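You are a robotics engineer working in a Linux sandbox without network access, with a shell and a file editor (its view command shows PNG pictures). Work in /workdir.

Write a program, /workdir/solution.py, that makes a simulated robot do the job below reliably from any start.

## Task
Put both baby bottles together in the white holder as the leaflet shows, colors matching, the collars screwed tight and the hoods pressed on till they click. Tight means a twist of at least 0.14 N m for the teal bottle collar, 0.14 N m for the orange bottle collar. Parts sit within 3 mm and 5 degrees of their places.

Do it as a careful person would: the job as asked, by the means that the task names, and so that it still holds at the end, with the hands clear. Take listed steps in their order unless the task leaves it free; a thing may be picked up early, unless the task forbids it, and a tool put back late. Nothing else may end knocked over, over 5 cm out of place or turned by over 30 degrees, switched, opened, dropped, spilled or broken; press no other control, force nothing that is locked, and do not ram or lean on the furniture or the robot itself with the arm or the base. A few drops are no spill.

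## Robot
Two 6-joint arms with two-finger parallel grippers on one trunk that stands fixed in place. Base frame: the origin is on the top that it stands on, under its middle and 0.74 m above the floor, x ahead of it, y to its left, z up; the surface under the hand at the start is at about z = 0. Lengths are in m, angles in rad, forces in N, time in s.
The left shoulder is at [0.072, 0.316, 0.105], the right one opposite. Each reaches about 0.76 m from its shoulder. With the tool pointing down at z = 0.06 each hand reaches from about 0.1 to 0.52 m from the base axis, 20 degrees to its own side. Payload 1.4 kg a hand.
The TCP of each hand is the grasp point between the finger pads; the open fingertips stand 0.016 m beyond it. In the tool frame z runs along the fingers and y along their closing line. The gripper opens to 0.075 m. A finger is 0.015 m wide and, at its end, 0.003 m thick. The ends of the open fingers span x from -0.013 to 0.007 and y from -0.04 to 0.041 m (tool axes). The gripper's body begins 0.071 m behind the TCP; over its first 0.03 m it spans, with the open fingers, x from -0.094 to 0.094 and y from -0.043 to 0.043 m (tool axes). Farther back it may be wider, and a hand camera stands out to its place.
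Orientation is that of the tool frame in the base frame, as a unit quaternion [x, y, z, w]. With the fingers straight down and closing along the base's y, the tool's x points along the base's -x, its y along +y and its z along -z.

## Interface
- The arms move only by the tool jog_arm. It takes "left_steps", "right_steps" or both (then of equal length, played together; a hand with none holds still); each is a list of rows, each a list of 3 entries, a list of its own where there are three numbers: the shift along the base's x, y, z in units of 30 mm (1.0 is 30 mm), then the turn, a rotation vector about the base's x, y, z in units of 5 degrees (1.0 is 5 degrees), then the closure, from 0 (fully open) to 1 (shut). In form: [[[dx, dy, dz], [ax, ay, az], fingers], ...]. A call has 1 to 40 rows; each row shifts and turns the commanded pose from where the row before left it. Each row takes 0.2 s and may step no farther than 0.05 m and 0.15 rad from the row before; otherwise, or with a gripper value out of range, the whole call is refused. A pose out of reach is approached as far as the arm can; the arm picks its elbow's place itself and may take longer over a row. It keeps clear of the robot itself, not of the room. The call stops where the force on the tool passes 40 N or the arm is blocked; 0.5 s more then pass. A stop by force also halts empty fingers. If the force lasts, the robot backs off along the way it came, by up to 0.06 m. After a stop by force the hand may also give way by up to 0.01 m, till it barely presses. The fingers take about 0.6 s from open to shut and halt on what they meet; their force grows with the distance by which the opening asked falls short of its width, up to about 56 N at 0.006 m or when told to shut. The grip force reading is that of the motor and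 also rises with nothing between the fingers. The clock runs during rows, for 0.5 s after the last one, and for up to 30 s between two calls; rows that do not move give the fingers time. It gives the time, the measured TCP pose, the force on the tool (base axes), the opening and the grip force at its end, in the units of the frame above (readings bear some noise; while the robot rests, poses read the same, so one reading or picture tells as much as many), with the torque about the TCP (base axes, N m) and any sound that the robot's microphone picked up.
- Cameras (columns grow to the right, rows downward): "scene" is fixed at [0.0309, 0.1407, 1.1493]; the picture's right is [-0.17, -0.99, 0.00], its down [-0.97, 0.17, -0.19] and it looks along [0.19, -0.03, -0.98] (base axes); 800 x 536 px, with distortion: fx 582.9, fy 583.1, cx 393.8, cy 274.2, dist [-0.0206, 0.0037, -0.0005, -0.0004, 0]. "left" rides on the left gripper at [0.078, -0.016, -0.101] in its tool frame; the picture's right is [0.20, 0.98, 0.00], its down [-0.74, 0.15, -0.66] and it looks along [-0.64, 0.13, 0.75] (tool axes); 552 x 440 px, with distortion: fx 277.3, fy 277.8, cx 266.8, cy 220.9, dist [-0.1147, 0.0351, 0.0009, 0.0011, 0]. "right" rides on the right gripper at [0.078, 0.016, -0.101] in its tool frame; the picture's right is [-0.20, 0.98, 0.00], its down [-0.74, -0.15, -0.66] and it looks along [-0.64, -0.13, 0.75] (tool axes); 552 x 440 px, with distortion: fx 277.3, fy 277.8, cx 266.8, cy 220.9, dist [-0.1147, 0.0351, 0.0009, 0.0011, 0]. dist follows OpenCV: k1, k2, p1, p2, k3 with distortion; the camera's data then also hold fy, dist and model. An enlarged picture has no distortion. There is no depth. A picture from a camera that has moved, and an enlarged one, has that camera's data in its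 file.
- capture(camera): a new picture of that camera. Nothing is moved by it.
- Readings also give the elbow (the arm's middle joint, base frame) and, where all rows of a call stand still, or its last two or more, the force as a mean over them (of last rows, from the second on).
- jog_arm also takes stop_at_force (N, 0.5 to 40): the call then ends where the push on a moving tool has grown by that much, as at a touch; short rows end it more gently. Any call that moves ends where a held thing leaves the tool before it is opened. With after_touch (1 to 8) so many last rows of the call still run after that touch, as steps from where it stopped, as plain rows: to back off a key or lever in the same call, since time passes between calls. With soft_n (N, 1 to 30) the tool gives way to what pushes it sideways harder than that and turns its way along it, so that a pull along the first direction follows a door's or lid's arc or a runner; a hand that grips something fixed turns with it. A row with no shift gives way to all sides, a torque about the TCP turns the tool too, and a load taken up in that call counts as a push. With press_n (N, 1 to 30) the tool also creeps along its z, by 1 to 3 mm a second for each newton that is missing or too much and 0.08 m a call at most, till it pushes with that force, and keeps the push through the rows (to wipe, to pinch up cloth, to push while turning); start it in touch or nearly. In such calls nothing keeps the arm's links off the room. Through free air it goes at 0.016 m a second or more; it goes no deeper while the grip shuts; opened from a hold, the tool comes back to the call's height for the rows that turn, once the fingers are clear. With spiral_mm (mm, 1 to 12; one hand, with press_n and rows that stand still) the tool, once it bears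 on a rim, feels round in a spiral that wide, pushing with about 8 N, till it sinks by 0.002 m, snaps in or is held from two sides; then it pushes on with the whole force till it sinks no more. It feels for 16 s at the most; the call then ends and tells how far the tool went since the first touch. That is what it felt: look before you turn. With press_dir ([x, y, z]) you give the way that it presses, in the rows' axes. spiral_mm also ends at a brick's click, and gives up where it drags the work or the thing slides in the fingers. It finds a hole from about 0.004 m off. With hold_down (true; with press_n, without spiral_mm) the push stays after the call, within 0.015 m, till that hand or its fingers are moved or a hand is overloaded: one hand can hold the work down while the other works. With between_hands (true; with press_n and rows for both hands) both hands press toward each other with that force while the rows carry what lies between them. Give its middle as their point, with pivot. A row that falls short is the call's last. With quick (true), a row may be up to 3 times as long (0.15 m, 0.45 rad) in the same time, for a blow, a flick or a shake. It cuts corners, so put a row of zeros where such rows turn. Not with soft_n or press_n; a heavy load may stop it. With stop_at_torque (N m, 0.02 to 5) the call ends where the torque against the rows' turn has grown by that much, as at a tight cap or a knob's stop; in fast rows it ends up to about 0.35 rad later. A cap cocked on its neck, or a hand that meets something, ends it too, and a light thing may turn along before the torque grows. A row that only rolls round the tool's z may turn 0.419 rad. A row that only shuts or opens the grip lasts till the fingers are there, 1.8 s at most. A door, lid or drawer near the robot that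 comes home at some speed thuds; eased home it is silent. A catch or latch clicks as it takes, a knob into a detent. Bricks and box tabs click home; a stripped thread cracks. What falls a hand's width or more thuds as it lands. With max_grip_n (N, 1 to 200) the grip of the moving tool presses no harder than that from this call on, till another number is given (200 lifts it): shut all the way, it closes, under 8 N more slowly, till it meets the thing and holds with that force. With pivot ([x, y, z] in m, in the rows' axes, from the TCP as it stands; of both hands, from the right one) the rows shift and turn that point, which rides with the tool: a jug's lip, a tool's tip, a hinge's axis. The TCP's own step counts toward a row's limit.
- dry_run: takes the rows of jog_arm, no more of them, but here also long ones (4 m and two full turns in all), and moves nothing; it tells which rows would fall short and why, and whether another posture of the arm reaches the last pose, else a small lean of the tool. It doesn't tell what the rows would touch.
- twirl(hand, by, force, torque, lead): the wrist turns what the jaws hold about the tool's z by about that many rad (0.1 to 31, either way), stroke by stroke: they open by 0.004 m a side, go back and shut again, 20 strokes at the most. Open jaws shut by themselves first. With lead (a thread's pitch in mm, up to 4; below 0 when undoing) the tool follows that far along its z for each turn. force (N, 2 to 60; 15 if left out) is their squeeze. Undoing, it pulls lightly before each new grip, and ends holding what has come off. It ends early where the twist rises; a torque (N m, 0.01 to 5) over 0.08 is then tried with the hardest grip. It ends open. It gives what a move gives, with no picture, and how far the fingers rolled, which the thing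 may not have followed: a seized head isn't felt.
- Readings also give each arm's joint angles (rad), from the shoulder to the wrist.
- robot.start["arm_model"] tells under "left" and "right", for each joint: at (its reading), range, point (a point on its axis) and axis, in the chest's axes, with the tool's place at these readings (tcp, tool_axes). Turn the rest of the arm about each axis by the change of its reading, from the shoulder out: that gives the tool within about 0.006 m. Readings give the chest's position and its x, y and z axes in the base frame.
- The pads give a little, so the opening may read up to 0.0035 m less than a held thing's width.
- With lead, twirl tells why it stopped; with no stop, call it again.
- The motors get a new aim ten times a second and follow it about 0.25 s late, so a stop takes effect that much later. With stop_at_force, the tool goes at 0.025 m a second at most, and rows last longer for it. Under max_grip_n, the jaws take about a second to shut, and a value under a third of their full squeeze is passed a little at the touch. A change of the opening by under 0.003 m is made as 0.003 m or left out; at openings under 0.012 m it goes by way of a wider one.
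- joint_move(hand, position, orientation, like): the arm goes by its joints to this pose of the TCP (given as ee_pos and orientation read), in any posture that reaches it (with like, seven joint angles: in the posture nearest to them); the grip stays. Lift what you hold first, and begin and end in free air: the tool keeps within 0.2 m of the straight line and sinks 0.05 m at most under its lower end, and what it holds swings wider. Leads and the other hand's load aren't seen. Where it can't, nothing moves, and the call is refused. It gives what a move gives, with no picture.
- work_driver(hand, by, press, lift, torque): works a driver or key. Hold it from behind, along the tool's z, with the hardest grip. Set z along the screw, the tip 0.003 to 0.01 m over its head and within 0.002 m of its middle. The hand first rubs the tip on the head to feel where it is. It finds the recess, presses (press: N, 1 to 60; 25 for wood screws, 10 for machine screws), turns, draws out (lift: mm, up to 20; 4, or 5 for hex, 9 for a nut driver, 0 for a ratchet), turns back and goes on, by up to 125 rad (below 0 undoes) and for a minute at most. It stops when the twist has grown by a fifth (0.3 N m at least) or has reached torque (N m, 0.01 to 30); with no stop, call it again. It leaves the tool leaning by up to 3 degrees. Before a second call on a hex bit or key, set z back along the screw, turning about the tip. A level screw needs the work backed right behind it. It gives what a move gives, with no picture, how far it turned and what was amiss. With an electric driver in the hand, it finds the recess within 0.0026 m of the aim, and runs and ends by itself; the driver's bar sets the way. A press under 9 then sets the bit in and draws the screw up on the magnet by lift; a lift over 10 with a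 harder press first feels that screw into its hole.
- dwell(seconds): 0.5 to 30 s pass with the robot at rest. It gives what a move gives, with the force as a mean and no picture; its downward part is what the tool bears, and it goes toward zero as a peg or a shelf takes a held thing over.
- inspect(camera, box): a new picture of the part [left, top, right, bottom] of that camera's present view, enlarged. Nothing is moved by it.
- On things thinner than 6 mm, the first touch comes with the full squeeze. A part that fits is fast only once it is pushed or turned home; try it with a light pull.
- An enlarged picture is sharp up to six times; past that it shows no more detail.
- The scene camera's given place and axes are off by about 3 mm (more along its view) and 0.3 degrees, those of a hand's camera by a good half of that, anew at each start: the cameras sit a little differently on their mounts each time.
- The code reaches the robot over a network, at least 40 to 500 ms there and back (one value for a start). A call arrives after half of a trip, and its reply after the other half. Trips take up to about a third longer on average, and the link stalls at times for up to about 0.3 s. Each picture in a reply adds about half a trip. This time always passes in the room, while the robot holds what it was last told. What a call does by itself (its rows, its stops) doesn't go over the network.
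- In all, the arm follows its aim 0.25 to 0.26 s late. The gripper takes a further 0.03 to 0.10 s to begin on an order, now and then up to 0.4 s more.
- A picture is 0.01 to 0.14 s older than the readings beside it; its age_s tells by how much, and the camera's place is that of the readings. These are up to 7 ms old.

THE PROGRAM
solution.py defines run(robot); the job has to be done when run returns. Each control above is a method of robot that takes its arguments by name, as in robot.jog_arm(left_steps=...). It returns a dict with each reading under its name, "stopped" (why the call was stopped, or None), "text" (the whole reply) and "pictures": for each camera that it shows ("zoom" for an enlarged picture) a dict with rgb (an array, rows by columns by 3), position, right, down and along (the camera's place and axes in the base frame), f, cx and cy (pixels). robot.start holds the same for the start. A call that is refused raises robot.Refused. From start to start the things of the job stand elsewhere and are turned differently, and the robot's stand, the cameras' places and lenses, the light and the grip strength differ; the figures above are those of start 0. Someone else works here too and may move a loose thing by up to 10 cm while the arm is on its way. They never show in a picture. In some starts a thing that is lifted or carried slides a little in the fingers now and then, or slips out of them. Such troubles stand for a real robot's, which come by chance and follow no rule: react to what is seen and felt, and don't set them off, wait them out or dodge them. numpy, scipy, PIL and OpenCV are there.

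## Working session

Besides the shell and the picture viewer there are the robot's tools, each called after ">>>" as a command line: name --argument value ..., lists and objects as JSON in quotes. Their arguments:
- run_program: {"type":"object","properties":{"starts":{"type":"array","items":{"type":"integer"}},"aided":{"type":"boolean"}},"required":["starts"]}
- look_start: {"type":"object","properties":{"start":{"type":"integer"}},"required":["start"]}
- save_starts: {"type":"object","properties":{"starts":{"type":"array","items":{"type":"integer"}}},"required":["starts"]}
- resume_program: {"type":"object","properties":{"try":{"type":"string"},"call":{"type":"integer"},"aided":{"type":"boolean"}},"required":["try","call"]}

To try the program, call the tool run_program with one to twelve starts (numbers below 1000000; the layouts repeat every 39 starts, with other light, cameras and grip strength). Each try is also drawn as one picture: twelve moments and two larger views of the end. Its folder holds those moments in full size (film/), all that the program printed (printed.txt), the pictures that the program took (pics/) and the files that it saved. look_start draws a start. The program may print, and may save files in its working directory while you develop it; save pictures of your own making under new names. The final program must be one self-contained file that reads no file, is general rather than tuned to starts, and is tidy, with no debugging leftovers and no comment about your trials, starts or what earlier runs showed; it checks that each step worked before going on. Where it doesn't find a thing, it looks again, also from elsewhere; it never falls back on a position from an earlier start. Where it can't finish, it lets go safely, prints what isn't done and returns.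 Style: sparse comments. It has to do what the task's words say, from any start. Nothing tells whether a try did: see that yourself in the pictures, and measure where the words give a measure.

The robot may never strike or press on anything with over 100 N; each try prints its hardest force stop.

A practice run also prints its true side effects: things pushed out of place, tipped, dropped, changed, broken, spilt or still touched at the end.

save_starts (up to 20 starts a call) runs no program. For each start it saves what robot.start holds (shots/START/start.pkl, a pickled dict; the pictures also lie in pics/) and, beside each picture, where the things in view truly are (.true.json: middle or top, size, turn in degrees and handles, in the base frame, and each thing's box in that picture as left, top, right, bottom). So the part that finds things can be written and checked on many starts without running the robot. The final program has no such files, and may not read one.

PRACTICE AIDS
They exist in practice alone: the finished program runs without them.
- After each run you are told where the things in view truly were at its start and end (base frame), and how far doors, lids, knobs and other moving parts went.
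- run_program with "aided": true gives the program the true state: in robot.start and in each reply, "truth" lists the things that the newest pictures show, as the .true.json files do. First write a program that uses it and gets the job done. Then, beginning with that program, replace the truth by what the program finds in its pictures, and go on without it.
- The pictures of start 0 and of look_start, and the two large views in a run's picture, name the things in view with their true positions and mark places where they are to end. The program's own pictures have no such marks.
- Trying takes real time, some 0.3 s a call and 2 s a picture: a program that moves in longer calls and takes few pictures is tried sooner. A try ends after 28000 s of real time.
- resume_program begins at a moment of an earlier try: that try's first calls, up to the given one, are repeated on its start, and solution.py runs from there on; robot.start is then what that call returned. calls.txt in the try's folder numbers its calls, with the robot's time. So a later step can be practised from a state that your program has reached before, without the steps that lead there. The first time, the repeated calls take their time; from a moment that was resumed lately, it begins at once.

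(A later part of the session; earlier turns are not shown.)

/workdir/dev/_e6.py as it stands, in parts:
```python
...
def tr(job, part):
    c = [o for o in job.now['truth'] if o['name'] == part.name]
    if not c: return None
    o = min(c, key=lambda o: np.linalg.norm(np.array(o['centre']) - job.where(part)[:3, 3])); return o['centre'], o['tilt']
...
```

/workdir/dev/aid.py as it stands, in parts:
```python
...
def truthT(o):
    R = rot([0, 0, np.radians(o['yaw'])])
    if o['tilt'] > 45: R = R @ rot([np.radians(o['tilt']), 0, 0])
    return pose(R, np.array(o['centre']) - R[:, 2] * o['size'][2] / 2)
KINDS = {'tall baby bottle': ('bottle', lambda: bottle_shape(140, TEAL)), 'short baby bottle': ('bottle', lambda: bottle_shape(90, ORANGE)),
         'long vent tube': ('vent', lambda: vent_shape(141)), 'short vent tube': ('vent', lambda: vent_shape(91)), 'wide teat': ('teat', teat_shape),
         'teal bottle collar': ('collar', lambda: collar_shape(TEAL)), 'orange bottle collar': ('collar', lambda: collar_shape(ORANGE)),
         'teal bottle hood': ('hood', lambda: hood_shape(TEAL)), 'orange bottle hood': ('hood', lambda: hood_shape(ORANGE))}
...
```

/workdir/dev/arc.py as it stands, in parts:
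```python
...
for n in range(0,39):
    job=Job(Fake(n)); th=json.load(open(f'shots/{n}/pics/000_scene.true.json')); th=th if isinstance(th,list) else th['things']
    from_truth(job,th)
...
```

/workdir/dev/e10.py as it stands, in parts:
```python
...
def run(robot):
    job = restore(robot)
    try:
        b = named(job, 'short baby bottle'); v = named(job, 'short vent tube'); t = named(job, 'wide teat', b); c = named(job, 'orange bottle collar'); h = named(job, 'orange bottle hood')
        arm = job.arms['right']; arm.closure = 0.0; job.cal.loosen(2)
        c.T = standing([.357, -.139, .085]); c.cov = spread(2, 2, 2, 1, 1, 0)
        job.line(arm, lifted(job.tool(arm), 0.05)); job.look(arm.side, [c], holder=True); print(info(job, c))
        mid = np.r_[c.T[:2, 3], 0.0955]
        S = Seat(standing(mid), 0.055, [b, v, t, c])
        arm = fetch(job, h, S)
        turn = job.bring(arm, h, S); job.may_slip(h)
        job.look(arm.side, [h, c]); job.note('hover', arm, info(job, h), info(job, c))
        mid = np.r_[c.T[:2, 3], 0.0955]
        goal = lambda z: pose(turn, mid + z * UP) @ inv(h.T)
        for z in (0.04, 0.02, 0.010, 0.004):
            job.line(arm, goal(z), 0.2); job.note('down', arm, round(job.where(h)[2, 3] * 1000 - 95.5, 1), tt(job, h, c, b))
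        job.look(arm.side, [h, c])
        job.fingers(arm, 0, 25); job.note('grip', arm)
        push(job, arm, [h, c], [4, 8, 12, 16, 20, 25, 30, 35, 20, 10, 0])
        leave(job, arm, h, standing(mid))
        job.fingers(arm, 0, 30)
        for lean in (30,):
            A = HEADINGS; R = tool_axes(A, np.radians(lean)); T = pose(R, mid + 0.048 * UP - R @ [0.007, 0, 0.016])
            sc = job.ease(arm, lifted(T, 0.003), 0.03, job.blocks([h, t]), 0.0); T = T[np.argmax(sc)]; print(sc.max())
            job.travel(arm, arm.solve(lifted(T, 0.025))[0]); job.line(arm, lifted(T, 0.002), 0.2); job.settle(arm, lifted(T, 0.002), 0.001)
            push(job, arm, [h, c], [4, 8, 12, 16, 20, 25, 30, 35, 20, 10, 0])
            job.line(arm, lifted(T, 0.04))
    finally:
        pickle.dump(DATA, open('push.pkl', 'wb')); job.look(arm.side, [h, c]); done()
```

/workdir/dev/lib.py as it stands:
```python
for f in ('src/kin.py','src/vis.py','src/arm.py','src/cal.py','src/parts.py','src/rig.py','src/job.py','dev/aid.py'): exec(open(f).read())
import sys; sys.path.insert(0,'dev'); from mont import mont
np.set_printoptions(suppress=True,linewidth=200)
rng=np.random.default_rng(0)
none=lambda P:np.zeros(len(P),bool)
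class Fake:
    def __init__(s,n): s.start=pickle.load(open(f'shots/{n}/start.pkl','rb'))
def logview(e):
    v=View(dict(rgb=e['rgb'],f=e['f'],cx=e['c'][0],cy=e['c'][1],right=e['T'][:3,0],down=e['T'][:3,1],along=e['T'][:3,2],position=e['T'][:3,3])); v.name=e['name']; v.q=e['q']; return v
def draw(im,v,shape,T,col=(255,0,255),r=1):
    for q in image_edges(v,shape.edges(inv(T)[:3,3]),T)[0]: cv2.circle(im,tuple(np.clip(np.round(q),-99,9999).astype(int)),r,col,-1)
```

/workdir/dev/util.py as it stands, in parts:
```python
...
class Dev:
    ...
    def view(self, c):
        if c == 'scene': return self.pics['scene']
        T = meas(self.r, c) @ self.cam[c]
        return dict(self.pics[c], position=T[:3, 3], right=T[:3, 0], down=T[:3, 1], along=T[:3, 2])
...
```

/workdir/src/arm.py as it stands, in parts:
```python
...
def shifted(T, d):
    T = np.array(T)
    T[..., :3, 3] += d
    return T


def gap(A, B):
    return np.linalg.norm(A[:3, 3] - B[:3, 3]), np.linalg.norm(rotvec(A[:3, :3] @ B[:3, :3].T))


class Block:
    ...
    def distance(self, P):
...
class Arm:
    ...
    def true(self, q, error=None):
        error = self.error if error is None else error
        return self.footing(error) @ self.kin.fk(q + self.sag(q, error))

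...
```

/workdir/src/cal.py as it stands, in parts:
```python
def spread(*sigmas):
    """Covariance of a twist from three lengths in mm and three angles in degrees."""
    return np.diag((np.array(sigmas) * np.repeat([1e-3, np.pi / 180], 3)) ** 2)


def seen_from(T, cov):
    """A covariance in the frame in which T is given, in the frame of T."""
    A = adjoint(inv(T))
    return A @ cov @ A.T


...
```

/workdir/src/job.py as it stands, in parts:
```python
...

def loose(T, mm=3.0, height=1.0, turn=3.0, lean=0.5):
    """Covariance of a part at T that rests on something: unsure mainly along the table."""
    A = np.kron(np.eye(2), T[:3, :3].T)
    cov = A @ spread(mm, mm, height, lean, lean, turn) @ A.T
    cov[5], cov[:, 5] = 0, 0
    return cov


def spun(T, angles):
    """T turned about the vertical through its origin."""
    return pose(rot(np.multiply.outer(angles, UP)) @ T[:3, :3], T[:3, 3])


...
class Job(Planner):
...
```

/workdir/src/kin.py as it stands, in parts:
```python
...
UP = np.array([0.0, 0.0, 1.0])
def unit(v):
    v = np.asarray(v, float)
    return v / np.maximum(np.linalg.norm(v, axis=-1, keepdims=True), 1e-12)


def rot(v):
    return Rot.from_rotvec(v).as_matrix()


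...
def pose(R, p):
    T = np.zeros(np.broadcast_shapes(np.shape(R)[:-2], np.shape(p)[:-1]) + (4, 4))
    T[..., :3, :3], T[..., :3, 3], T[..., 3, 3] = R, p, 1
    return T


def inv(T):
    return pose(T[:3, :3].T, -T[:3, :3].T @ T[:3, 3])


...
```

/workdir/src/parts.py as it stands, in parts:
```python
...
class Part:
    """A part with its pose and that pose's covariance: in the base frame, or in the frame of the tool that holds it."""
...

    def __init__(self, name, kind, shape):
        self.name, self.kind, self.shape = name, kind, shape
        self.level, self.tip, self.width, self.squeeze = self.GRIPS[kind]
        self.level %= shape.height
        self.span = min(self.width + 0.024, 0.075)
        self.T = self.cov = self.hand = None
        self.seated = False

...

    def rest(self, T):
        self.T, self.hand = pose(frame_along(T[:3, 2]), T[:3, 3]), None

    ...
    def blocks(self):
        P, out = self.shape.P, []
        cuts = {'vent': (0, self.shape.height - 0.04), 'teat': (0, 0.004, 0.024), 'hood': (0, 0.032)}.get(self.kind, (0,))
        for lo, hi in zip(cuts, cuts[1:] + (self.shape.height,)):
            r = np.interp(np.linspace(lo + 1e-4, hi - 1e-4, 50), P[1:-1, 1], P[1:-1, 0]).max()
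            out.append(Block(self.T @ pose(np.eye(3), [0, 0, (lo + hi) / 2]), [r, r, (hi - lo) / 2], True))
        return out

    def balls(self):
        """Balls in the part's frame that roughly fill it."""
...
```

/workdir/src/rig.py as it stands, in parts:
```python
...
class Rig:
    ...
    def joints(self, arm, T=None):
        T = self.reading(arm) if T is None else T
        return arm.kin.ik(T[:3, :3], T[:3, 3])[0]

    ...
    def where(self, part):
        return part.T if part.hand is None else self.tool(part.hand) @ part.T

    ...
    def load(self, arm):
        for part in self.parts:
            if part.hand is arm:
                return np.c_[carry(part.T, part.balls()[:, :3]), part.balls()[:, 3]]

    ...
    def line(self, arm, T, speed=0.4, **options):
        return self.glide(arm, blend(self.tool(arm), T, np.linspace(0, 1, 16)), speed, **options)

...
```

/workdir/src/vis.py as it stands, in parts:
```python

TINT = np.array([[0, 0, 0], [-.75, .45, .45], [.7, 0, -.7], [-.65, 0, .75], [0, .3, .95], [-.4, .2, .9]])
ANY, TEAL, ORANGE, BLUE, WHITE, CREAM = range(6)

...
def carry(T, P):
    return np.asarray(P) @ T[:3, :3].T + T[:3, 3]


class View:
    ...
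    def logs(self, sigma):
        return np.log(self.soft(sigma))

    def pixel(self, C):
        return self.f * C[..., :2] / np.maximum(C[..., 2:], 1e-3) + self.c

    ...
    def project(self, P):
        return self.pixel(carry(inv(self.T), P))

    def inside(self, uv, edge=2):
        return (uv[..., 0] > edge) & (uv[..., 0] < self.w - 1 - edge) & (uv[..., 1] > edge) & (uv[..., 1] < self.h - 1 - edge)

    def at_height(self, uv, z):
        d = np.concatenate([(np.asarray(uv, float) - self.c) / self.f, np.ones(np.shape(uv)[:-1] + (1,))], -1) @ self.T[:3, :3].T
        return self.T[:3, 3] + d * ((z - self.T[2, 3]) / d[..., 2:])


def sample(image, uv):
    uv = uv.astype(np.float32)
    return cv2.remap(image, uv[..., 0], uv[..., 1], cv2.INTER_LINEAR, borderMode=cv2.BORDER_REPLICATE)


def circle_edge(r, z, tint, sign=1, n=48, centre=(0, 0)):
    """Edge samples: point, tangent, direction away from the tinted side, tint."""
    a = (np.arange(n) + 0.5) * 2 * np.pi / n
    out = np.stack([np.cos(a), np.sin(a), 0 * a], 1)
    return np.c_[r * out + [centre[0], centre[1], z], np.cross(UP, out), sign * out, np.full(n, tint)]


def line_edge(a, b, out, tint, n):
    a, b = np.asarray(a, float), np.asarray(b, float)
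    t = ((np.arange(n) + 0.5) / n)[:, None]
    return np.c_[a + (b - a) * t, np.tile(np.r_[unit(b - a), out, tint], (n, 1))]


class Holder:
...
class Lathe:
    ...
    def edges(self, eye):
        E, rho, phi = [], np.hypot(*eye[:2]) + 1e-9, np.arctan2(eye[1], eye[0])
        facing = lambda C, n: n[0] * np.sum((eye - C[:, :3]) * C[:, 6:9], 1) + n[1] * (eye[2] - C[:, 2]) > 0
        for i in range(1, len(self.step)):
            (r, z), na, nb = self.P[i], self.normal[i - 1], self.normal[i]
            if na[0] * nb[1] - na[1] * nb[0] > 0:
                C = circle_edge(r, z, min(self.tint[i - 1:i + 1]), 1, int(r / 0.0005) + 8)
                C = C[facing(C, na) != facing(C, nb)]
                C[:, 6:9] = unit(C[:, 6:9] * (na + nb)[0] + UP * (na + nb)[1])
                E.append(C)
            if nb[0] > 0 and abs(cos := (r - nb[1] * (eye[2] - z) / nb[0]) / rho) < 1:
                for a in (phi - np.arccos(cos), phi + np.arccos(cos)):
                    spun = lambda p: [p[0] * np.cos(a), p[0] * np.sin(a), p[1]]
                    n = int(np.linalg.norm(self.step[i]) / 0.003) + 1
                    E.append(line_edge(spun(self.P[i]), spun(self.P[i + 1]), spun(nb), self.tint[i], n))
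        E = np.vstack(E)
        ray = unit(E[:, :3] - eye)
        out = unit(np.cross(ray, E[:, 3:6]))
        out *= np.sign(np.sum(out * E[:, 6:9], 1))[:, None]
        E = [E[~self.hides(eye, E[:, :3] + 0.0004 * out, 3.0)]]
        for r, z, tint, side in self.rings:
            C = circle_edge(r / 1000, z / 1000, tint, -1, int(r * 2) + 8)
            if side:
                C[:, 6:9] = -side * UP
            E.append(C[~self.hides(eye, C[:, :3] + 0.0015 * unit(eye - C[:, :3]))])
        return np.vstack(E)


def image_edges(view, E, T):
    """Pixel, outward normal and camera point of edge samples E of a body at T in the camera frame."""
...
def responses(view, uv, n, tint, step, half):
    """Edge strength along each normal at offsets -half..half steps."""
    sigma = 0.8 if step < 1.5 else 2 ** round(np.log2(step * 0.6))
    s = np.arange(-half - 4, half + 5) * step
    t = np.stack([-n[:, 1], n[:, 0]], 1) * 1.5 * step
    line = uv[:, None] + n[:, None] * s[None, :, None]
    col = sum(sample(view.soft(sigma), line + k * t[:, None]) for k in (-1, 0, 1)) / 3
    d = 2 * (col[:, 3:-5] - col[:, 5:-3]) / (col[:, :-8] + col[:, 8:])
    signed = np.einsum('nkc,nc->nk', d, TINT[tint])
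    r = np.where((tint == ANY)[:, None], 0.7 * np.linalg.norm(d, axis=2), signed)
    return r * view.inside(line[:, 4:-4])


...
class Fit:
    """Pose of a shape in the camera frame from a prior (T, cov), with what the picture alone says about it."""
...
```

```bash
cd /workdir && python - <<'E'
import re
s=open('src/vis.py').read()
s=s.replace("""TINT = np.array([[0, 0, 0], [-.75, .45, .45], [.7, 0, -.7], [-.65, 0, .75], [0, .3, .95], [-.4, .2, .9]])
ANY, TEAL, ORANGE, BLUE, WHITE, CREAM = range(6)""","""TINT = np.array([[-.7, .7, .2], [-.75, .45, .45], [.7, 0, -.7], [-.65, 0, .75], [0, .3, .95], [-.4, .2, .9]])
GREEN, TEAL, ORANGE, BLUE, WHITE, CREAM = range(6)""")
s=s.replace("""    signed = np.einsum('nkc,nc->nk', d, TINT[tint])
    r = np.where((tint == ANY)[:, None], 0.7 * np.linalg.norm(d, axis=2), signed)
    return r * view.inside(line[:, 4:-4])""","""    return np.einsum('nkc,nc->nk', d, TINT[tint]) * view.inside(line[:, 4:-4])""")
s=s.replace("C = circle_edge(r, z, min(self.tint[i - 1:i + 1]), 1","C = circle_edge(r, z, min(self.tint[i - 1:i + 1]), 1")
open('src/vis.py','w').write(s)
E
cat > src/find.py <<'E'


def ramp(x, lo, hi):
    return np.clip((x - lo) / (hi - lo), 0, 1)


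def placed(x, y, heading):
    return pose(rot(np.multiply.outer(heading, UP)), np.stack(np.broadcast_arrays(x, y, 0.0), -1))


class Sheet:
    """A flat shape given by its corners."""

    def __init__(self, corners, tint):
        self.corners = C = np.array(corners, float)
        sides = zip(C, np.roll(C, -1, 0))
        self.E = np.vstack([line_edge(a, b, unit((a + b) / 2 - C.mean(0)), tint, int(np.linalg.norm(b - a) / 0.006)) for a, b in sides])

    def edges(self, eye):
        return self.E


LEAFLET = Sheet([[0, -0.21, 0.002], [0, 0.21, 0.002], [0.141, 0.21, 0.265], [0.141, -0.21, 0.265]], WHITE)
STAND = Sheet([[-0.135, -0.034, 0.006], [0.135, -0.034, 0.006], [0.135, 0.034, 0.006], [-0.135, 0.034, 0.006]], GREEN)


class Chart(View):
    """Pictures from one place, joined as if taken straight down, a pixel to a millimetre of the table."""
    FAR, LEFT, SIZE = 0.95, 0.95, (1900, 1000)

    def __init__(self, eye):
        super().__init__(dict(rgb=np.zeros((*self.SIZE[::-1], 3), np.uint8), f=eye[2] * 1000, position=eye,
                              cx=(self.LEFT - eye[1]) * 1000, cy=(self.FAR - eye[0]) * 1000,
                              right=[0, -1, 0], down=[-1, 0, 0], along=[0, 0, -1]))
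        self.known = np.zeros((self.h, self.w), bool)

    def shown(self, view, balls):
        """The homography from the view, and which pixels of the chart it shows past the balls."""
        mask = np.zeros((view.h, view.w), np.uint8)
        mask[4:-4, 4:-4] = 1
        C = carry(inv(view.T), balls[:, :3])
        for centre, radius in zip(C, balls[:, 3]):
            if centre[2] > radius:
                cv2.circle(mask, np.round(view.pixel(centre)).astype(int).tolist(), int(view.f * radius / centre[2] * 1.05), 0, -1)
        K = lambda v: np.array([[v.f, 0, v.c[0]], [0, v.f, v.c[1]], [0, 0, 1]])
        H = K(self) @ self.T[:3, :3].T @ view.T[:3, :3] @ np.linalg.inv(K(view))
        ahead = np.add.outer(*(np.arange(n) * g for n, g in zip(self.SIZE[::-1], np.linalg.inv(H)[2, 1::-1]))) > -np.linalg.inv(H)[2, 2]
        return H, (cv2.warpPerspective(mask, H, self.SIZE, flags=cv2.INTER_NEAREST) > 0) & ahead

    def add(self, view, balls):
        H, shown = self.shown(view, balls)
        new = shown & ~self.known
        self.rgb[new] = cv2.warpPerspective(view.rgb, H, self.SIZE, flags=cv2.INTER_CUBIC)[new]
        self.known |= shown

    def colour(self):
        """Maps of how much each pixel looks like each tint, judged against the table."""
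        self.blurs = {}
        R, G, B = cv2.split(self.logs(1.0))
        middle = np.s_[430:850:4, 450:1450:4]
        red, blue, light = (c - np.median(c[middle][self.known[middle]]) for c in (R - G, B - G, G))
        vivid = np.clip(np.median((G - B)[middle][self.known[middle]]) / 0.58, 0.85, 2.5)
        red, blue = red / vivid ** 0.5, blue / vivid
        self.sure = cv2.erode(self.known.astype(np.uint8), np.ones((7, 7), np.uint8)).astype(np.float32)
        pale = ramp(blue, 0.08, 0.25) * ramp(light, -1.0, -0.7)
        cold = ramp(-red, 0.27, 0.37)
        maps = {TEAL: ramp(-red, 0.55, 0.85), ORANGE: ramp(red, 0.06, 0.18) * ramp(-blue, 0.15, 0.35),
                BLUE: ramp(blue, 0.4, 0.6) * ramp(-red, 0.22, 0.35) * ramp(red, -1.2, -0.9),
                GREEN: cold * ramp(red, -0.8, -0.6) * ramp(-blue, -0.62, -0.5) * pale,
                WHITE: pale * (1 - cold), CREAM: ramp(blue, 0.04, 0.16) * ramp(-blue, -0.55, -0.42) * (1 - cold)}
        self.maps = {tint: (m * self.sure).astype(np.float32) for tint, m in maps.items()}
        self.odd = (np.hypot(red, blue) > 0.35) & (self.sure > 0)

    def hidden(self, P):
        return sample(self.sure, self.project(P)[None])[0] < 0.5

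    def outline(self, shape, T):
        T = inv(self.T) @ T
        E = shape.edges(inv(T)[:3, 3])
        uv, n, C = image_edges(self, E, T)
        return uv, n, E[:, 9].astype(int), np.linalg.norm(self.pixel(C + 0.001 * E[:, 3:6] @ T[:3, :3].T) - uv, axis=1)

    def cover(self, points, grow):
        """Rule out the part of the chart that the points span."""
        hull = cv2.convexHull(np.clip(self.project(points), -5000, 5000).astype(np.int32))
        for image in (self.sure, *self.maps.values()):
            cv2.fillPoly(image, [hull], 0)
            cv2.polylines(image, [hull], True, 0, 2 * grow)

    def seeds(self, tint, size):
        """Pixels amid patches of the tint that are about that many mm wide."""
        small = cv2.GaussianBlur(cv2.resize(self.maps[tint], None, fx=0.25, fy=0.25, interpolation=cv2.INTER_AREA), (0, 0), size / 12)
        peaks = (small == cv2.dilate(small, np.ones((int(size / 8) * 2 + 1,) * 2))) & (small > 0.15)
        uv = np.argwhere(peaks)[:, ::-1] * 4 + 1.5
        return uv[np.argsort(-small[peaks])]

    def slide(self, shape, T, tint, reach, step):
        """How well the tint fills the shape's outline at best, and where, when it is slid over the table from T."""
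        uv, n, _, weight = (a[::2] for a in self.outline(shape, T))
        shifts = np.stack(np.meshgrid(*[np.arange(-reach, reach + 1, step)] * 2), -1).reshape(-1, 1, 2)
        inner, outer = (sample(self.maps[tint], uv + shifts + n * d) for d in (-0.8 * step, 0.8 * step))
        score = (inner * (1 - outer)) @ weight / weight.sum()
        best = np.argmax(score)
        height = carry(T, shape.edges(UP)[:, :3])[:, 2].mean()
        return score[best], shifted(T, np.r_[-shifts[best, 0, ::-1], 0] * (self.T[2, 3] - height) / self.f)

    def support(self, shape, T, tint):
        """Share of the visible outline that the picture bears out, that outline's length and its share of the whole."""
        uv, n, tints, weight = self.outline(shape, T)
        seen = weight * sample(self.sure, uv[None])[0]
        edge = np.clip(responses(self, uv, n, tints, 1.3, 2).max(1), 0, None) ** 2
        fill = np.where(tints == tint, 0.4 + 0.6 * sample(self.maps[tint], (uv - 3 * n)[None])[0], 1)
        return seen @ (fill * edge / (edge + 0.07 ** 2)) / (seen.sum() + 1e-9), seen.sum(), seen.sum() / weight.sum()

    def match(self, shape, tint, rests, size, reach, step, turns, rng, most=14):
        """Sightings (evidence, share borne out, pose) of a shape that rests on the table in one of the given ways."""
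        found = []
        for rest in rests:
            middle = carry(rest, shape.edges(UP)[:, :3]).mean(0)
            spots = [p for p in self.at_height(self.seeds(tint, size), middle[2]) if 0 < p[0] < 0.8 and abs(p[1]) < 0.85]
            for spot in spots[:most]:
                starts = placed(*spot[:2], turns if abs(rest[2, 2]) < 0.99 or len(rests) == 1 else np.zeros(1)) @ shifted(rest, -middle * [1, 1, 0])
                found.append(max((self.slide(shape, T, tint, reach, step) for T in starts), key=lambda s: s[0]))
        found.sort(key=lambda s: -s[0])
        out = []
        for score, T in found[:most]:
            if score > max(0.12, 0.4 * found[0][0]):
                cov = loose(T, step, 1.0, np.degrees(np.ptp(turns[:2])) / 2, 0.3, isinstance(shape, Lathe))
                T = self.T @ Fit(self, shape, inv(self.T) @ T, cov, self.hidden, rng).T
                share, length, seen = self.support(shape, T, tint)
                if seen > 0.4:
                    out.append((length * (share - 0.35), share, T))
        return sorted(out, key=lambda s: -s[0])
E
python - <<'E'
s=open('/workdir/src/job.py').read()
old=s[s.index('def loose('):s.index('def spun(')]
s=s.replace(old,'')
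open('/workdir/src/job.py','w').write(s)
s=open('/workdir/src/cal.py').read()
s=s.replace('''def seen_from(T, cov):''','''def loose(T, mm=3.0, height=1.0, turn=3.0, lean=0.5, round=True):
    """Covariance of a thing at T that rests on something: unsure mainly along the table."""
    A = np.kron(np.eye(2), T[:3, :3].T)
    cov = A @ spread(mm, mm, height, lean, lean, turn) @ A.T
    if round:
        cov[5], cov[:, 5] = 0, 0
    return cov


def seen_from(T, cov):''')
open('/workdir/src/cal.py','w').write(s)
s=open('/workdir/src/parts.py').read()
s=s.replace('''    def __init__(self, name, kind, shape):
        self.name, self.kind, self.shape = name, kind, shape
''','''    def __init__(self, name, kind, shape):
        self.name, self.kind, self.shape = name, kind, shape
        self.tint = shape.tint[0]
''').replace('''    def rest(self, T):''','''    def attitudes(self):
        """The ways in which the part can lie on the table."""
        slant = np.degrees(np.arctan2(self.shape.height - 0.013, 0.016))
        tilts = {'bottle': (0, 90), 'vent': (slant,), 'teat': (0, 115), 'collar': (0, 180, 90), 'hood': (0, 180, 113)}[self.kind]
        return [pose(R, -(self.outline() @ R[2]).min() * UP) for R in rot(np.radians(tilts)[:, None] * [0, 1, 0])]

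    def rest(self, T):''')
open('/workdir/src/parts.py','w').write(s)
s=open('/workdir/dev/lib.py').read().replace("'src/parts.py',","'src/parts.py','src/find.py',")
open('/workdir/dev/lib.py','w').write(s)
s=open('/workdir/mk').read().replace("src/parts.py","src/parts.py src/find.py"); open('/workdir/mk','w').write(s)
E
cat > dev/td.py <<'E'
exec(open('dev/lib.py').read())
import json
def armballs(job,grow=0.02):
    out=[]
    for a in job.arms.values():
        C,r=a.balls(job.joints(a)); out.append(np.c_[C,r+grow])
    return np.vstack(out)
def chart(n):
    job=Job(Fake(n)); v=job.lens['scene']; c=Chart(v.T[:3,3]); c.add(v,armballs(job)); c.colour(); return job,c
if __name__=='__main__':
    ims=[]
    for n in map(int,sys.argv[1:]):
        job,c=chart(n); m=c.maps
        im=sum(m[t][...,None]*np.array(col) for t,col in((TEAL,(0,160,160)),(ORANGE,(255,110,0)),(BLUE,(0,0,255)),(GREEN,(0,200,0)),(WHITE,(110,110,110)),(CREAM,(130,0,60))))
        ims.append(cv2.resize(np.hstack([c.rgb[150:,150:1650],np.clip(im,0,255).astype(np.uint8)[150:,150:1650]]),None,fx=.5,fy=.5,interpolation=cv2.INTER_AREA))
    cv2.imwrite('/tmp/m.png',np.vstack(ims)[...,::-1])
E
time python dev/td.py 6 14 19
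```

```text
real	0m1.632s
user	0m1.485s
sys	0m0.371s
```

View /tmp/m.png

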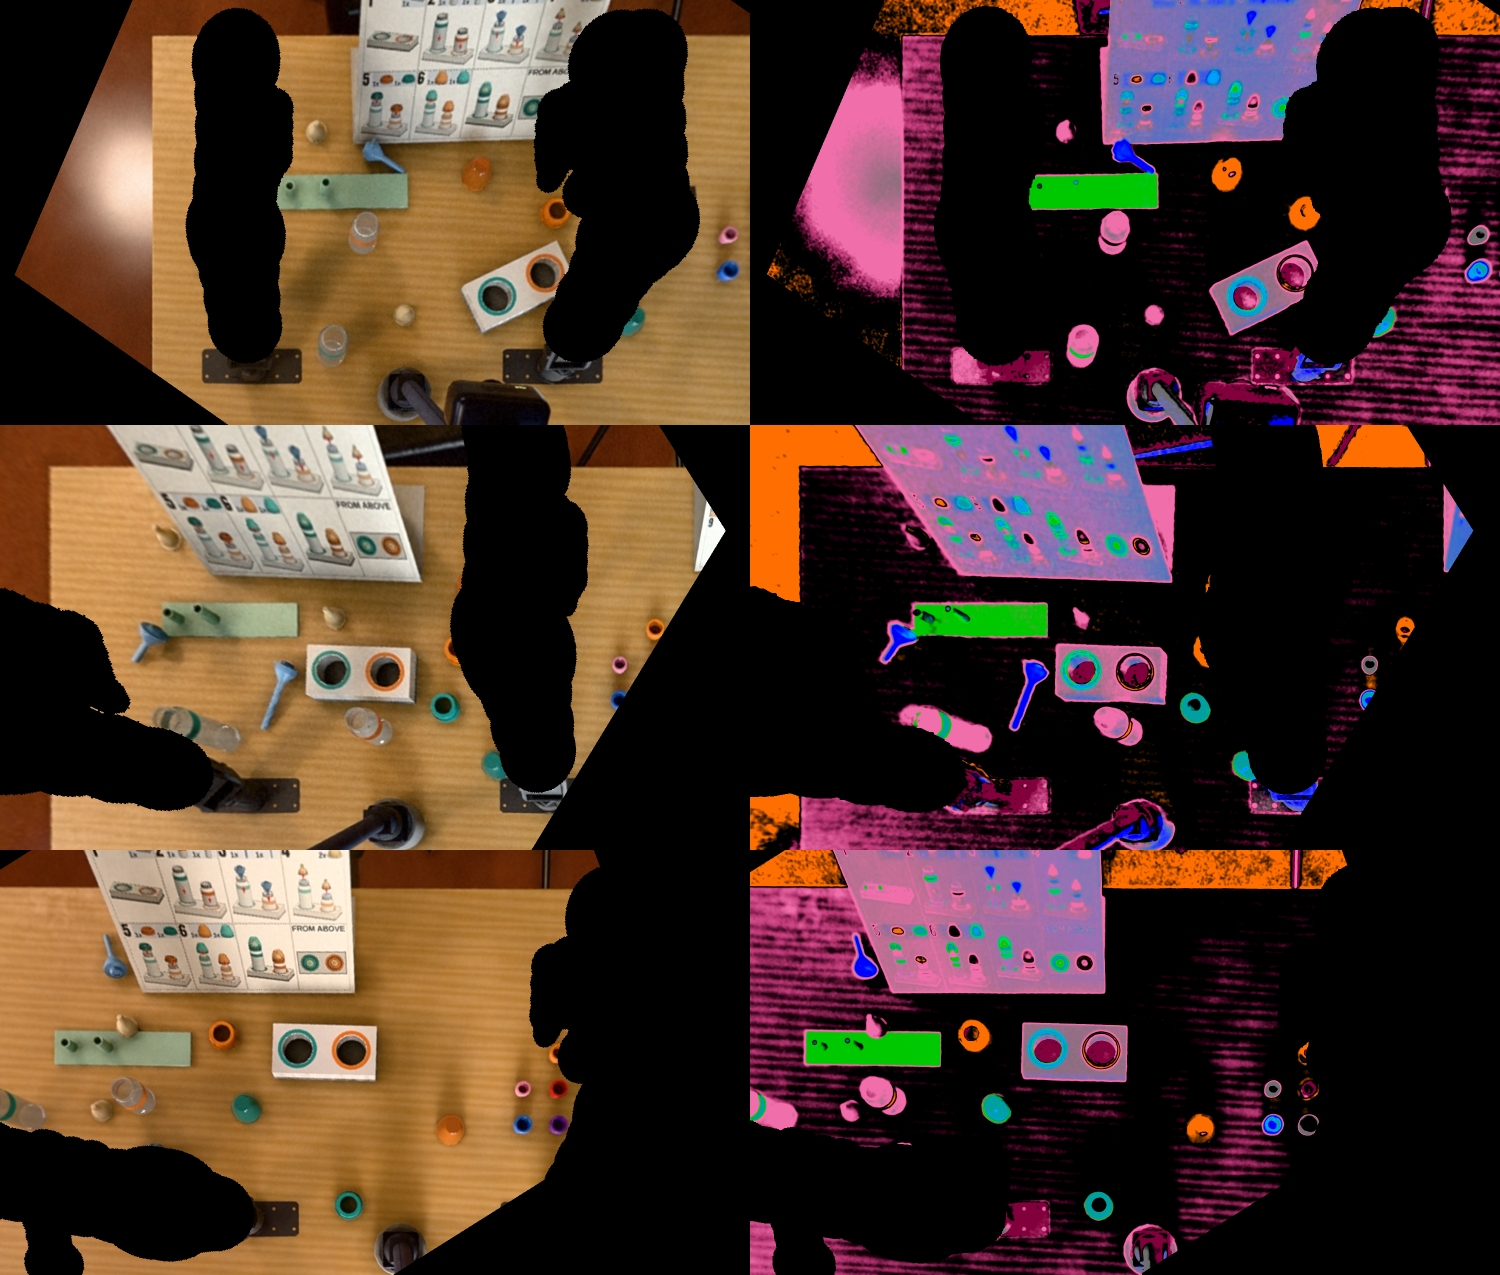

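```bash
cd /workdir && cat > /tmp/tc.py <<'E'
exec(open('dev/td.py').read().split("if __name__")[0])
out=[];ims=[]
for n in range(39):
    job,c=chart(n); th=json.load(open(f'shots/{n}/pics/000_scene.true.json'))['things']
    R,G,B=cv2.split(c.logs(1.5)); C=np.dstack([R-G,B-G,G]); small=C[::4,::4]; k=c.sure[::4,::4]>0
    g=np.median(small[108:212,112:362][k[108:212,112:362]],0)
    w=(k&(np.abs(small-g)<[.1,.25,.6]).all(2)).astype(np.float32)
    for s,tol in((15,[.05,.1,.5]),(12,None)):
        ref=(cv2.GaussianBlur(small*w[...,None],(0,0),s)+1e-3*g)/(cv2.GaussianBlur(w,(0,0),s)+1e-3)[...,None]
        if tol: w=(k&(np.abs(small-ref)<tol).all(2)).astype(np.float32)
    D=C-cv2.resize(ref.astype(np.float32),c.SIZE); d=D[::4,::4][w>0]
    cov=np.cov(d.T); 
    for o in th:
        if o['name']=='wide teat':
            uv=c.project(np.array(o['centre'])); u,v=uv.astype(int)
            if 30<u<1860 and c.sure[v-20:v+20,u-20:u+20].min()>0:
                p=D[v-11:v+12,u-11:u+12].reshape(-1,3); out.append(np.r_[n,np.median(p,0),cov[0,2]/cov[2,2],cov[1,2]/cov[2,2],np.sqrt(np.diag(cov))])
                ims.append(np.vstack([c.rgb[v-40:v+40,u-40:u+40]]+[np.repeat(np.clip(x[v-40:v+40,u-40:u+40]*600+100,0,255).astype(np.uint8)[...,None],3,2) for x in (D[...,1],D[...,1]-2*D[...,0]-.15*D[...,2])]))
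out=np.array(out); print(len(out)); print(np.round(out[np.argsort(out[:,2])[:8]],2)); print(np.round(np.percentile(out,[5,50,95],0),2))
o=np.argsort(out[:,2]); cv2.imwrite('/tmp/m.png',np.hstack([ims[i] for i in o[:18]])[...,::-1])
E
python /tmp/tc.py
```

```text
56
[[14.   -0.   -0.1  -0.27 -0.06  0.32  0.01  0.04  0.07]
 [25.   -0.02 -0.05 -0.22 -0.05  0.36  0.01  0.04  0.07]
 [25.   -0.05 -0.01 -0.16 -0.05  0.36  0.01  0.04  0.07]
 [21.   -0.04  0.   -0.15 -0.1   0.56  0.01  0.05  0.06]
 [24.   -0.06  0.02  0.02 -0.07  0.45  0.01  0.05  0.06]
 [38.   -0.04  0.06 -0.16 -0.07  0.45  0.01  0.04  0.06]
 [18.   -0.05  0.08 -0.21 -0.06  0.43  0.01  0.04  0.06]
 [ 0.   -0.09  0.1  -0.18 -0.1   0.42  0.01  0.04  0.06]]
[[ 1.   -0.2  -0.   -0.19 -0.12  0.36  0.01  0.04  0.05]
 [15.   -0.15  0.35  0.25 -0.08  0.44  0.01  0.05  0.06]
 [37.   -0.04  0.48  0.51 -0.05  0.56  0.01  0.05  0.07]]
```

View /tmp/m.png

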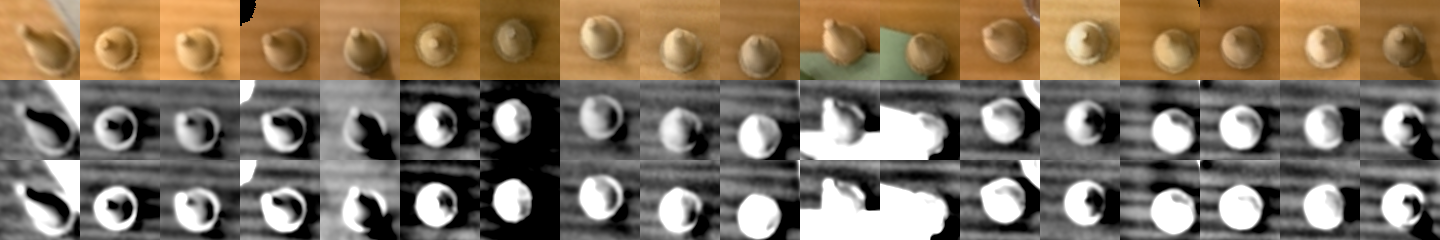

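```bash
cd /workdir && python - <<'E'
s=open('src/find.py').read()
a=s.index("    def colour(self):"); b=s.index("    def hidden(self, P):")
s=s[:a]+'''    def colour(self):
        """Maps of how much each pixel looks like each tint, judged against the table around it."""
        self.blurs = {}
        self.sure = cv2.erode(self.known.astype(np.uint8), np.ones((7, 7), np.uint8)).astype(np.float32)
        R, G, B = cv2.split(self.logs(1.0))
        C = np.dstack([R - G, B - G, G])
        small, sure, middle = C[::4, ::4], self.sure[::4, ::4] > 0, np.s_[108:212, 112:362]
        table = wood = np.median(small[middle][sure[middle]], 0)
        vivid = np.clip(-wood[1] / 0.58, 0.85, 2.5)
        for sigma, within in ((15, [0.1, 0.25, 0.6]), (12, [0.05, 0.1, 0.5])):
            bare = (sure & (np.abs(small - table) < np.multiply(within, vivid)).all(2)).astype(np.float32)
            blur = lambda image: cv2.GaussianBlur(image, (0, 0), sigma)
            table = (blur(small * bare[..., None]) + 1e-3 * wood) / (blur(bare) + 1e-3)[..., None]
        red, blue, light = cv2.split((C - cv2.resize(table, self.SIZE)).astype(np.float32))
        red, blue = red / vivid ** 0.5, blue / vivid
        pale, cold, lit = blue - 2 * red - 0.2 * light, ramp(-red, 0.27, 0.37), ramp(light, -1.0, -0.7)
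        maps = {TEAL: ramp(-red, 0.55, 0.85), ORANGE: ramp(red, 0.06, 0.18) * ramp(-blue, 0.15, 0.35),
                BLUE: ramp(blue, 0.45, 0.65) * ramp(-red, 0.26, 0.38) * ramp(red, -1.2, -0.9),
                GREEN: cold * ramp(red, -0.8, -0.6) * ramp(-blue, -0.62, -0.5) * ramp(blue, 0.08, 0.25) * lit,
                WHITE: ramp(pale, 0.2, 0.45) * (1 - cold) * lit, CREAM: ramp(pale, 0.08, 0.22) * (1 - cold) * lit}
        self.maps = {tint: (m * self.sure).astype(np.float32) for tint, m in maps.items()}
        self.odd = (np.hypot(red, blue) > 0.4).astype(np.float32) * lit * self.sure
        self.top = cv2.morphologyEx(bare, cv2.MORPH_OPEN, np.ones((9, 9)))

'''+s[b:]
a=s.index("    def slide(")
s=s[:a]+'''    def slide(self, shape, T, reach, step):
        """How well its tints fill the shape's outline at best, and where, when it is slid over the table from T."""
        uv, n, tints, weight, height = self.outline(shape, T)
        shifts = np.stack(np.meshgrid(*[np.arange(-reach, reach + 1, step)] * 2), -1).reshape(-1, 1, 2)
        score = np.zeros(len(shifts))
        for tint in np.unique(tints):
            pick = np.flatnonzero(tints == tint)[::2]
            inner, outer = (sample(self.maps[tint], uv[pick] + shifts + n[pick] * d * step) for d in (-0.8, 0.8))
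            score += (inner * (1 - outer)) @ weight[pick] * 2 / weight.sum()
        best = np.argmax(score)
        return score[best], shifted(T, np.r_[-shifts[best, 0, ::-1], 0] * (self.T[2, 3] - height) / self.f)

    def support(self, shape, T):
        """Share of the visible outline that the picture bears out, that outline's length and its share of the whole."""
        uv, n, tints, weight, _ = self.outline(shape, T)
        seen = weight * sample(self.sure, uv[None])[0]
        edge = np.clip(responses(self, uv, n, tints, 1.3, 2).max(1), 0, None) ** 2
        fill = np.choose(tints, [sample(self.maps[tint], (uv - 3 * n)[None])[0] for tint in range(len(TINT))])
        return seen @ ((0.5 + 0.5 * fill) * edge / (edge + 0.07 ** 2)) / (seen.sum() + 1e-9), seen.sum(), seen.sum() / weight.sum()

    def match(self, shape, tint, rests, size, reach, step, turns, rng, most=12):
        """Sightings (evidence, share borne out, pose) of a shape that rests on the table in one of the given ways."""
        found, round = [], isinstance(shape, Lathe)
        for rest in rests:
            middle = carry(rest, shape.edges(9 * UP)[:, :3]).mean(0)
            spots = [p for p in self.at_height(self.seeds(tint, size), middle[2]) if 0 < p[0] < 0.8 and abs(p[1]) < 0.85]
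            for spot in spots[:most]:
                starts = placed(*spot[:2], turns[:1] if round and abs(rest[2, 2]) > 0.99 else turns) @ shifted(rest, -middle * [1, 1, 0])
                found.append(max((self.slide(shape, T, reach, step) for T in starts), key=lambda s: s[0]))
        found.sort(key=lambda s: -s[0])
        out = []
        for score, T in found[:most]:
            if score > max(0.1, 0.4 * found[0][0]):
                T = self.slide(shape, T, reach // 2, step)[1]
                cov = loose(T, step, 1.0, np.degrees(turns[1] - turns[0]) / 2, 0.3, round)
                T = self.T @ Fit(self, shape, inv(self.T) @ T, cov, self.hidden, rng).T
                share, length, seen = self.support(shape, T)
                if seen > 0.4:
                    out.append((length * (share - 0.3), share, T))
        return sorted(out, key=lambda s: -s[0])
'''
s=s.replace('''        return uv, n, E[:, 9].astype(int), np.linalg.norm(self.pixel(C + 0.001 * E[:, 3:6] @ T[:3, :3].T) - uv, axis=1)''','''        weight = np.linalg.norm(self.pixel(C + 0.001 * E[:, 3:6] @ T[:3, :3].T) - uv, axis=1)
        return uv, n, E[:, 9].astype(int), weight, self.T[2, 3] - C[:, 2].mean()''').replace("for image in (self.sure, *self.maps.values()):","for image in (self.sure, self.odd, *self.maps.values()):")
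open('src/find.py','w').write(s)
E
cat > dev/td2.py <<'E'
exec(open('dev/td.py').read().split("if __name__")[0])
TURNS=np.radians(np.arange(0,360,15))
def mkparts():
    return [Part(n,k,mk()) for n,(k,mk) in KINDS.items() for _ in range(1+(k=='teat'))]
def detect(c,th,verbose=False):
    s=''; tr=lambda n:[o for o in th if o['name']==n]
    L=c.match(LEAFLET,WHITE,[np.eye(4)],250,140,7,np.radians(np.arange(-30,31,5)),rng,3)
    if L:
        T=L[0][2]; s+='L%.2f'%L[0][1]; c.cover(carry(T,np.vstack([LEAFLET.corners,[[.193,-.21,0],[.193,.21,0]]])),3)
        if tr('leaflet'): s+='(%.0f)'%(1000*np.linalg.norm(carry(T,[.0965,0,0])[:2]-tr('leaflet')[0]['centre'][:2]))
    H=c.match(Holder(),WHITE,[np.eye(4)],110,50,4,np.radians(np.arange(0,360,8)),rng,4)
    if H:
        T=H[0][2]; o=tr('bottle holder')[0]; s+=' H%.2f(%.0f,%.0f)'%(H[0][1],1000*gap(T,truthT(o))[0],57*gap(T,truthT(o))[1]); c.cover(carry(T,[[x,y,z] for x in(-.1,.1) for y in(-.05,.05) for z in(0,.032)]),2)
    S=c.match(STAND,GREEN,[np.eye(4)],100,90,4,np.radians(np.arange(0,180,4)),rng,2)
    if S:
        s+=' S%.2f'%S[0][1]
        if tr('drying stand'): s+='(%.0f)'%(1000*np.linalg.norm(S[0][2][:2,3]-tr('drying stand')[0]['centre'][:2]))
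    parts=mkparts(); cands=[]; memo={}
    for p in parts:
        if p.name not in memo: memo[p.name]=c.match(p.shape,p.tint,p.attitudes(),2000*p.shape.radius*(1,.6)[p.kind=='vent'],{'vent':54,'bottle':36}.get(p.kind,18),3,TURNS,rng)
        cands+=[(e,sh,T,p) for e,sh,T in memo[p.name]]
    cands.sort(key=lambda t:-t[0]); got=[]
    for e,sh,T,p in cands:
        if p.T is None and sh>.33:
            B=carry(T,p.balls()[:,:3])
            if all(min(b.distance(B).min() for b in q.blocks())>0 for q in got): p.rest(T); p.share=sh; got.append(p)
    for p in parts:
        nm=p.name[0]+p.kind[:2]; O=tr(p.name)
        vis=[c.known[tuple(np.clip(c.project(carry(truthT(o),p.outline())).astype(int),0,[1899,999]).T[::-1])].mean() for o in O]
        if p.T is None:
            if sum(v>.8 for v in vis)>sum(q.name==p.name for q in got): s+=' %s:MISS'%nm
            continue
        mid=carry(p.T,[0,0,p.shape.height/2]); o=min(O,key=lambda o:np.linalg.norm(o['centre']-mid)); d=1000*np.linalg.norm(o['centre']-mid); a=np.degrees(np.arccos(np.clip(truthT(o)[:3,2]@p.T[:3,2],-1,1)))
        s+=' %s%.2f'%(nm,p.share)+('' if d<13 and a<14 else '!BAD(%.0f,%.0f,v%.1f)'%(d,a,min(vis)))
    return s,parts
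if __name__=='__main__':
    for n in map(int,sys.argv[1:]):
        t0=time.time(); job,c=chart(n); th=json.load(open(f'shots/{n}/pics/000_scene.true.json'))['things']
        print(n,detect(c,th)[0],'%.0fs'%(time.time()-t0),flush=True)
E
export OMP_NUM_THREADS=1 OPENBLAS_NUM_THREADS=1; (python dev/td2.py $(seq 0 2 18) > /tmp/a.txt 2>&1 & python dev/td2.py $(seq 1 2 19) > /tmp/b.txt 2>&1; wait); sort -n /tmp/a.txt /tmp/b.txt
```

```text
0 L0.73 H0.96(10,0) S0.80 tbo0.56 sbo0.37 lve0.96 sve0.74 wte0.70!BAD(958,115,v1.0) wte0.72!BAD(20,115,v1.0) tco0.98 oco0.89 tho0.69!BAD(8,113,v1.0) oho0.73!BAD(9,113,v1.0) 13s
1 L0.91(11) H0.92(3,0) S0.84(2) tbo0.51 sbo0.40!BAD(28,90,v1.0) lve0.97 sve0.95 wte0.74!BAD(15,115,v1.0) wte0.73 oco0.80 oho0.83 7s
2 L0.54(54) H0.98(3,0) S0.82(3) tbo0.55 sbo0.49 lve0.94 sve0.98 wte0.96 wte0.74 tco0.99 oco0.88 tho0.57!BAD(8,113,v1.0) oho0.71!BAD(284,113,v0.0) 9s
3 L0.88(11) H0.95(1,0) S0.79(1) tbo0.72 sve0.96 wte0.98 wte0.67!BAD(472,0,v0.0) tco0.91 tho0.94!BAD(16,113,v0.5) oho0.80 6s
4 L0.87(10) H0.78(2,1) S0.84(2) tbo0.48!BAD(685,90,v0.0) sbo0.39 lve0.94!BAD(1,166,v1.0) sve0.86 wte0.91!BAD(773,0,v1.0) wte0.90 tco0.51!BAD(522,90,v0.3) oco:MISS tho0.82!BAD(7,113,v0.6) 10s
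5 L0.89 H0.99(4,0) S0.30(153) tbo0.60!BAD(1034,90,v0.0) sbo0.57 lve0.96 sve0.72!BAD(1223,12,v0.0) wte0.94 wte0.93 tco0.96 oco0.81 tho0.70!BAD(10,113,v1.0) oho0.77!BAD(4,113,v1.0) 8s
6 L0.84(20) H0.79(9,0) S0.84(8) tbo0.51 sbo0.47 lve0.39!BAD(1066,87,v0.2) sve0.86!BAD(9,136,v1.0) wte:MISS wte:MISS tco0.82!BAD(254,90,v0.0) oco0.87!BAD(15,0,v1.0) oho0.76 10s
7 L0.78 H0.41(103,179) S0.56 tbo0.44 sbo0.53!BAD(338,90,v0.0) lve0.81 sve0.73 wte0.97 wte0.96 tco0.96 oco0.83 tho0.71!BAD(10,113,v1.0) oho0.81 9s
8 L0.72(1) H0.97(2,0) S0.90(3) tbo0.49 sbo0.38 sve0.97 wte0.93 wte0.84 tco0.83!BAD(98,180,v0.1) oco0.85 oho0.84 6s
9 L0.90 H0.93(10,0) S0.87 tbo0.40!BAD(1063,90,v0.0) sbo0.48 lve0.60!BAD(1072,165,v0.2) wte0.94 wte0.95 tco0.95 oco0.89 tho0.62!BAD(577,113,v1.0) oho0.83 13s
10 L0.95 H0.83(6,0) S0.70(7) lve0.70 sve:MISS wte0.89 wte0.73!BAD(978,115,v0.1) tco0.94 oco0.87 tho0.63!BAD(785,113,v1.0) oho0.86 12s
11 L0.99 H0.88(5,0) S0.78 tbo0.38!BAD(42,2,v0.6) sbo0.53 lve0.86 sve0.77 wte0.96 wte0.94 tco0.87!BAD(359,90,v0.2) oco0.89 tho0.47 oho0.65!BAD(7,113,v0.7) 8s
12 L0.95 H0.84(9,0) S0.31 tbo0.42!BAD(131,90,v1.0) sbo0.41 lve0.63 sve0.66!BAD(1268,14,v1.0) wte0.90 wte0.74!BAD(737,115,v0.0) tco0.93 oco0.88 tho0.56!BAD(649,0,v1.0) oho0.80!BAD(19,113,v1.0) 13s
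13 L0.81(7) H0.84(2,0) S0.90(5) tbo0.39!BAD(156,0,v0.0) sbo0.43 lve0.96 sve0.93 wte0.94 wte0.90 tco0.96!BAD(5,180,v0.5) oco0.51!BAD(936,90,v0.1) tho0.35!BAD(144,113,v0.5) oho0.35!BAD(333,180,v0.0) 12s
14 L0.85 H0.71(1,0) S0.60(3) tbo0.48 sbo0.55 lve0.83 sve0.57 wte0.85 wte0.57 tco0.94 tho0.87!BAD(6,113,v0.8) 10s
15 L0.88(10) H0.89(7,1) S0.89(7) tbo0.48 sbo0.35!BAD(27,90,v1.0) lve0.71 wte0.94 wte0.72!BAD(15,115,v1.0) tco0.94 oco0.93 tho0.45!BAD(458,180,v0.1) 8s
16 L0.89 H0.97(2,1) S0.88(1) tbo0.41 sbo0.61 lve0.94 sve0.76!BAD(2,157,v1.0) wte0.89!BAD(10,115,v0.8) wte0.94 tco0.77!BAD(207,90,v0.4) oco:MISS tho:MISS 7s
17 L0.91 H0.87(5,1) S0.32(54) tbo0.54 sbo0.39 sve0.85 wte0.66!BAD(337,115,v0.0) wte0.64!BAD(17,115,v0.0) tco0.98 oco0.82 tho0.80!BAD(4,113,v1.0) oho0.82 8s
18 L0.91(18) H0.83(9,0) S0.85(10) tbo0.57 sbo0.38!BAD(777,90,v1.0) lve0.96 sve0.68!BAD(1118,69,v0.0) wte0.80 wte0.57!BAD(124,115,v0.0) tco0.92 oco0.60!BAD(327,90,v0.0) tho0.37!BAD(225,113,v0.4) oho0.35!BAD(542,113,v0.0) 13s
19 L0.83 H0.86(5,1) S0.77 tbo0.50 sbo0.55 lve0.47!BAD(735,16,v0.1) sve0.65 wte0.88!BAD(14,115,v1.0) wte0.82!BAD(878,0,v1.0) tco0.95 oco0.77 tho0.65!BAD(3,113,v1.0) oho0.69 7s
```

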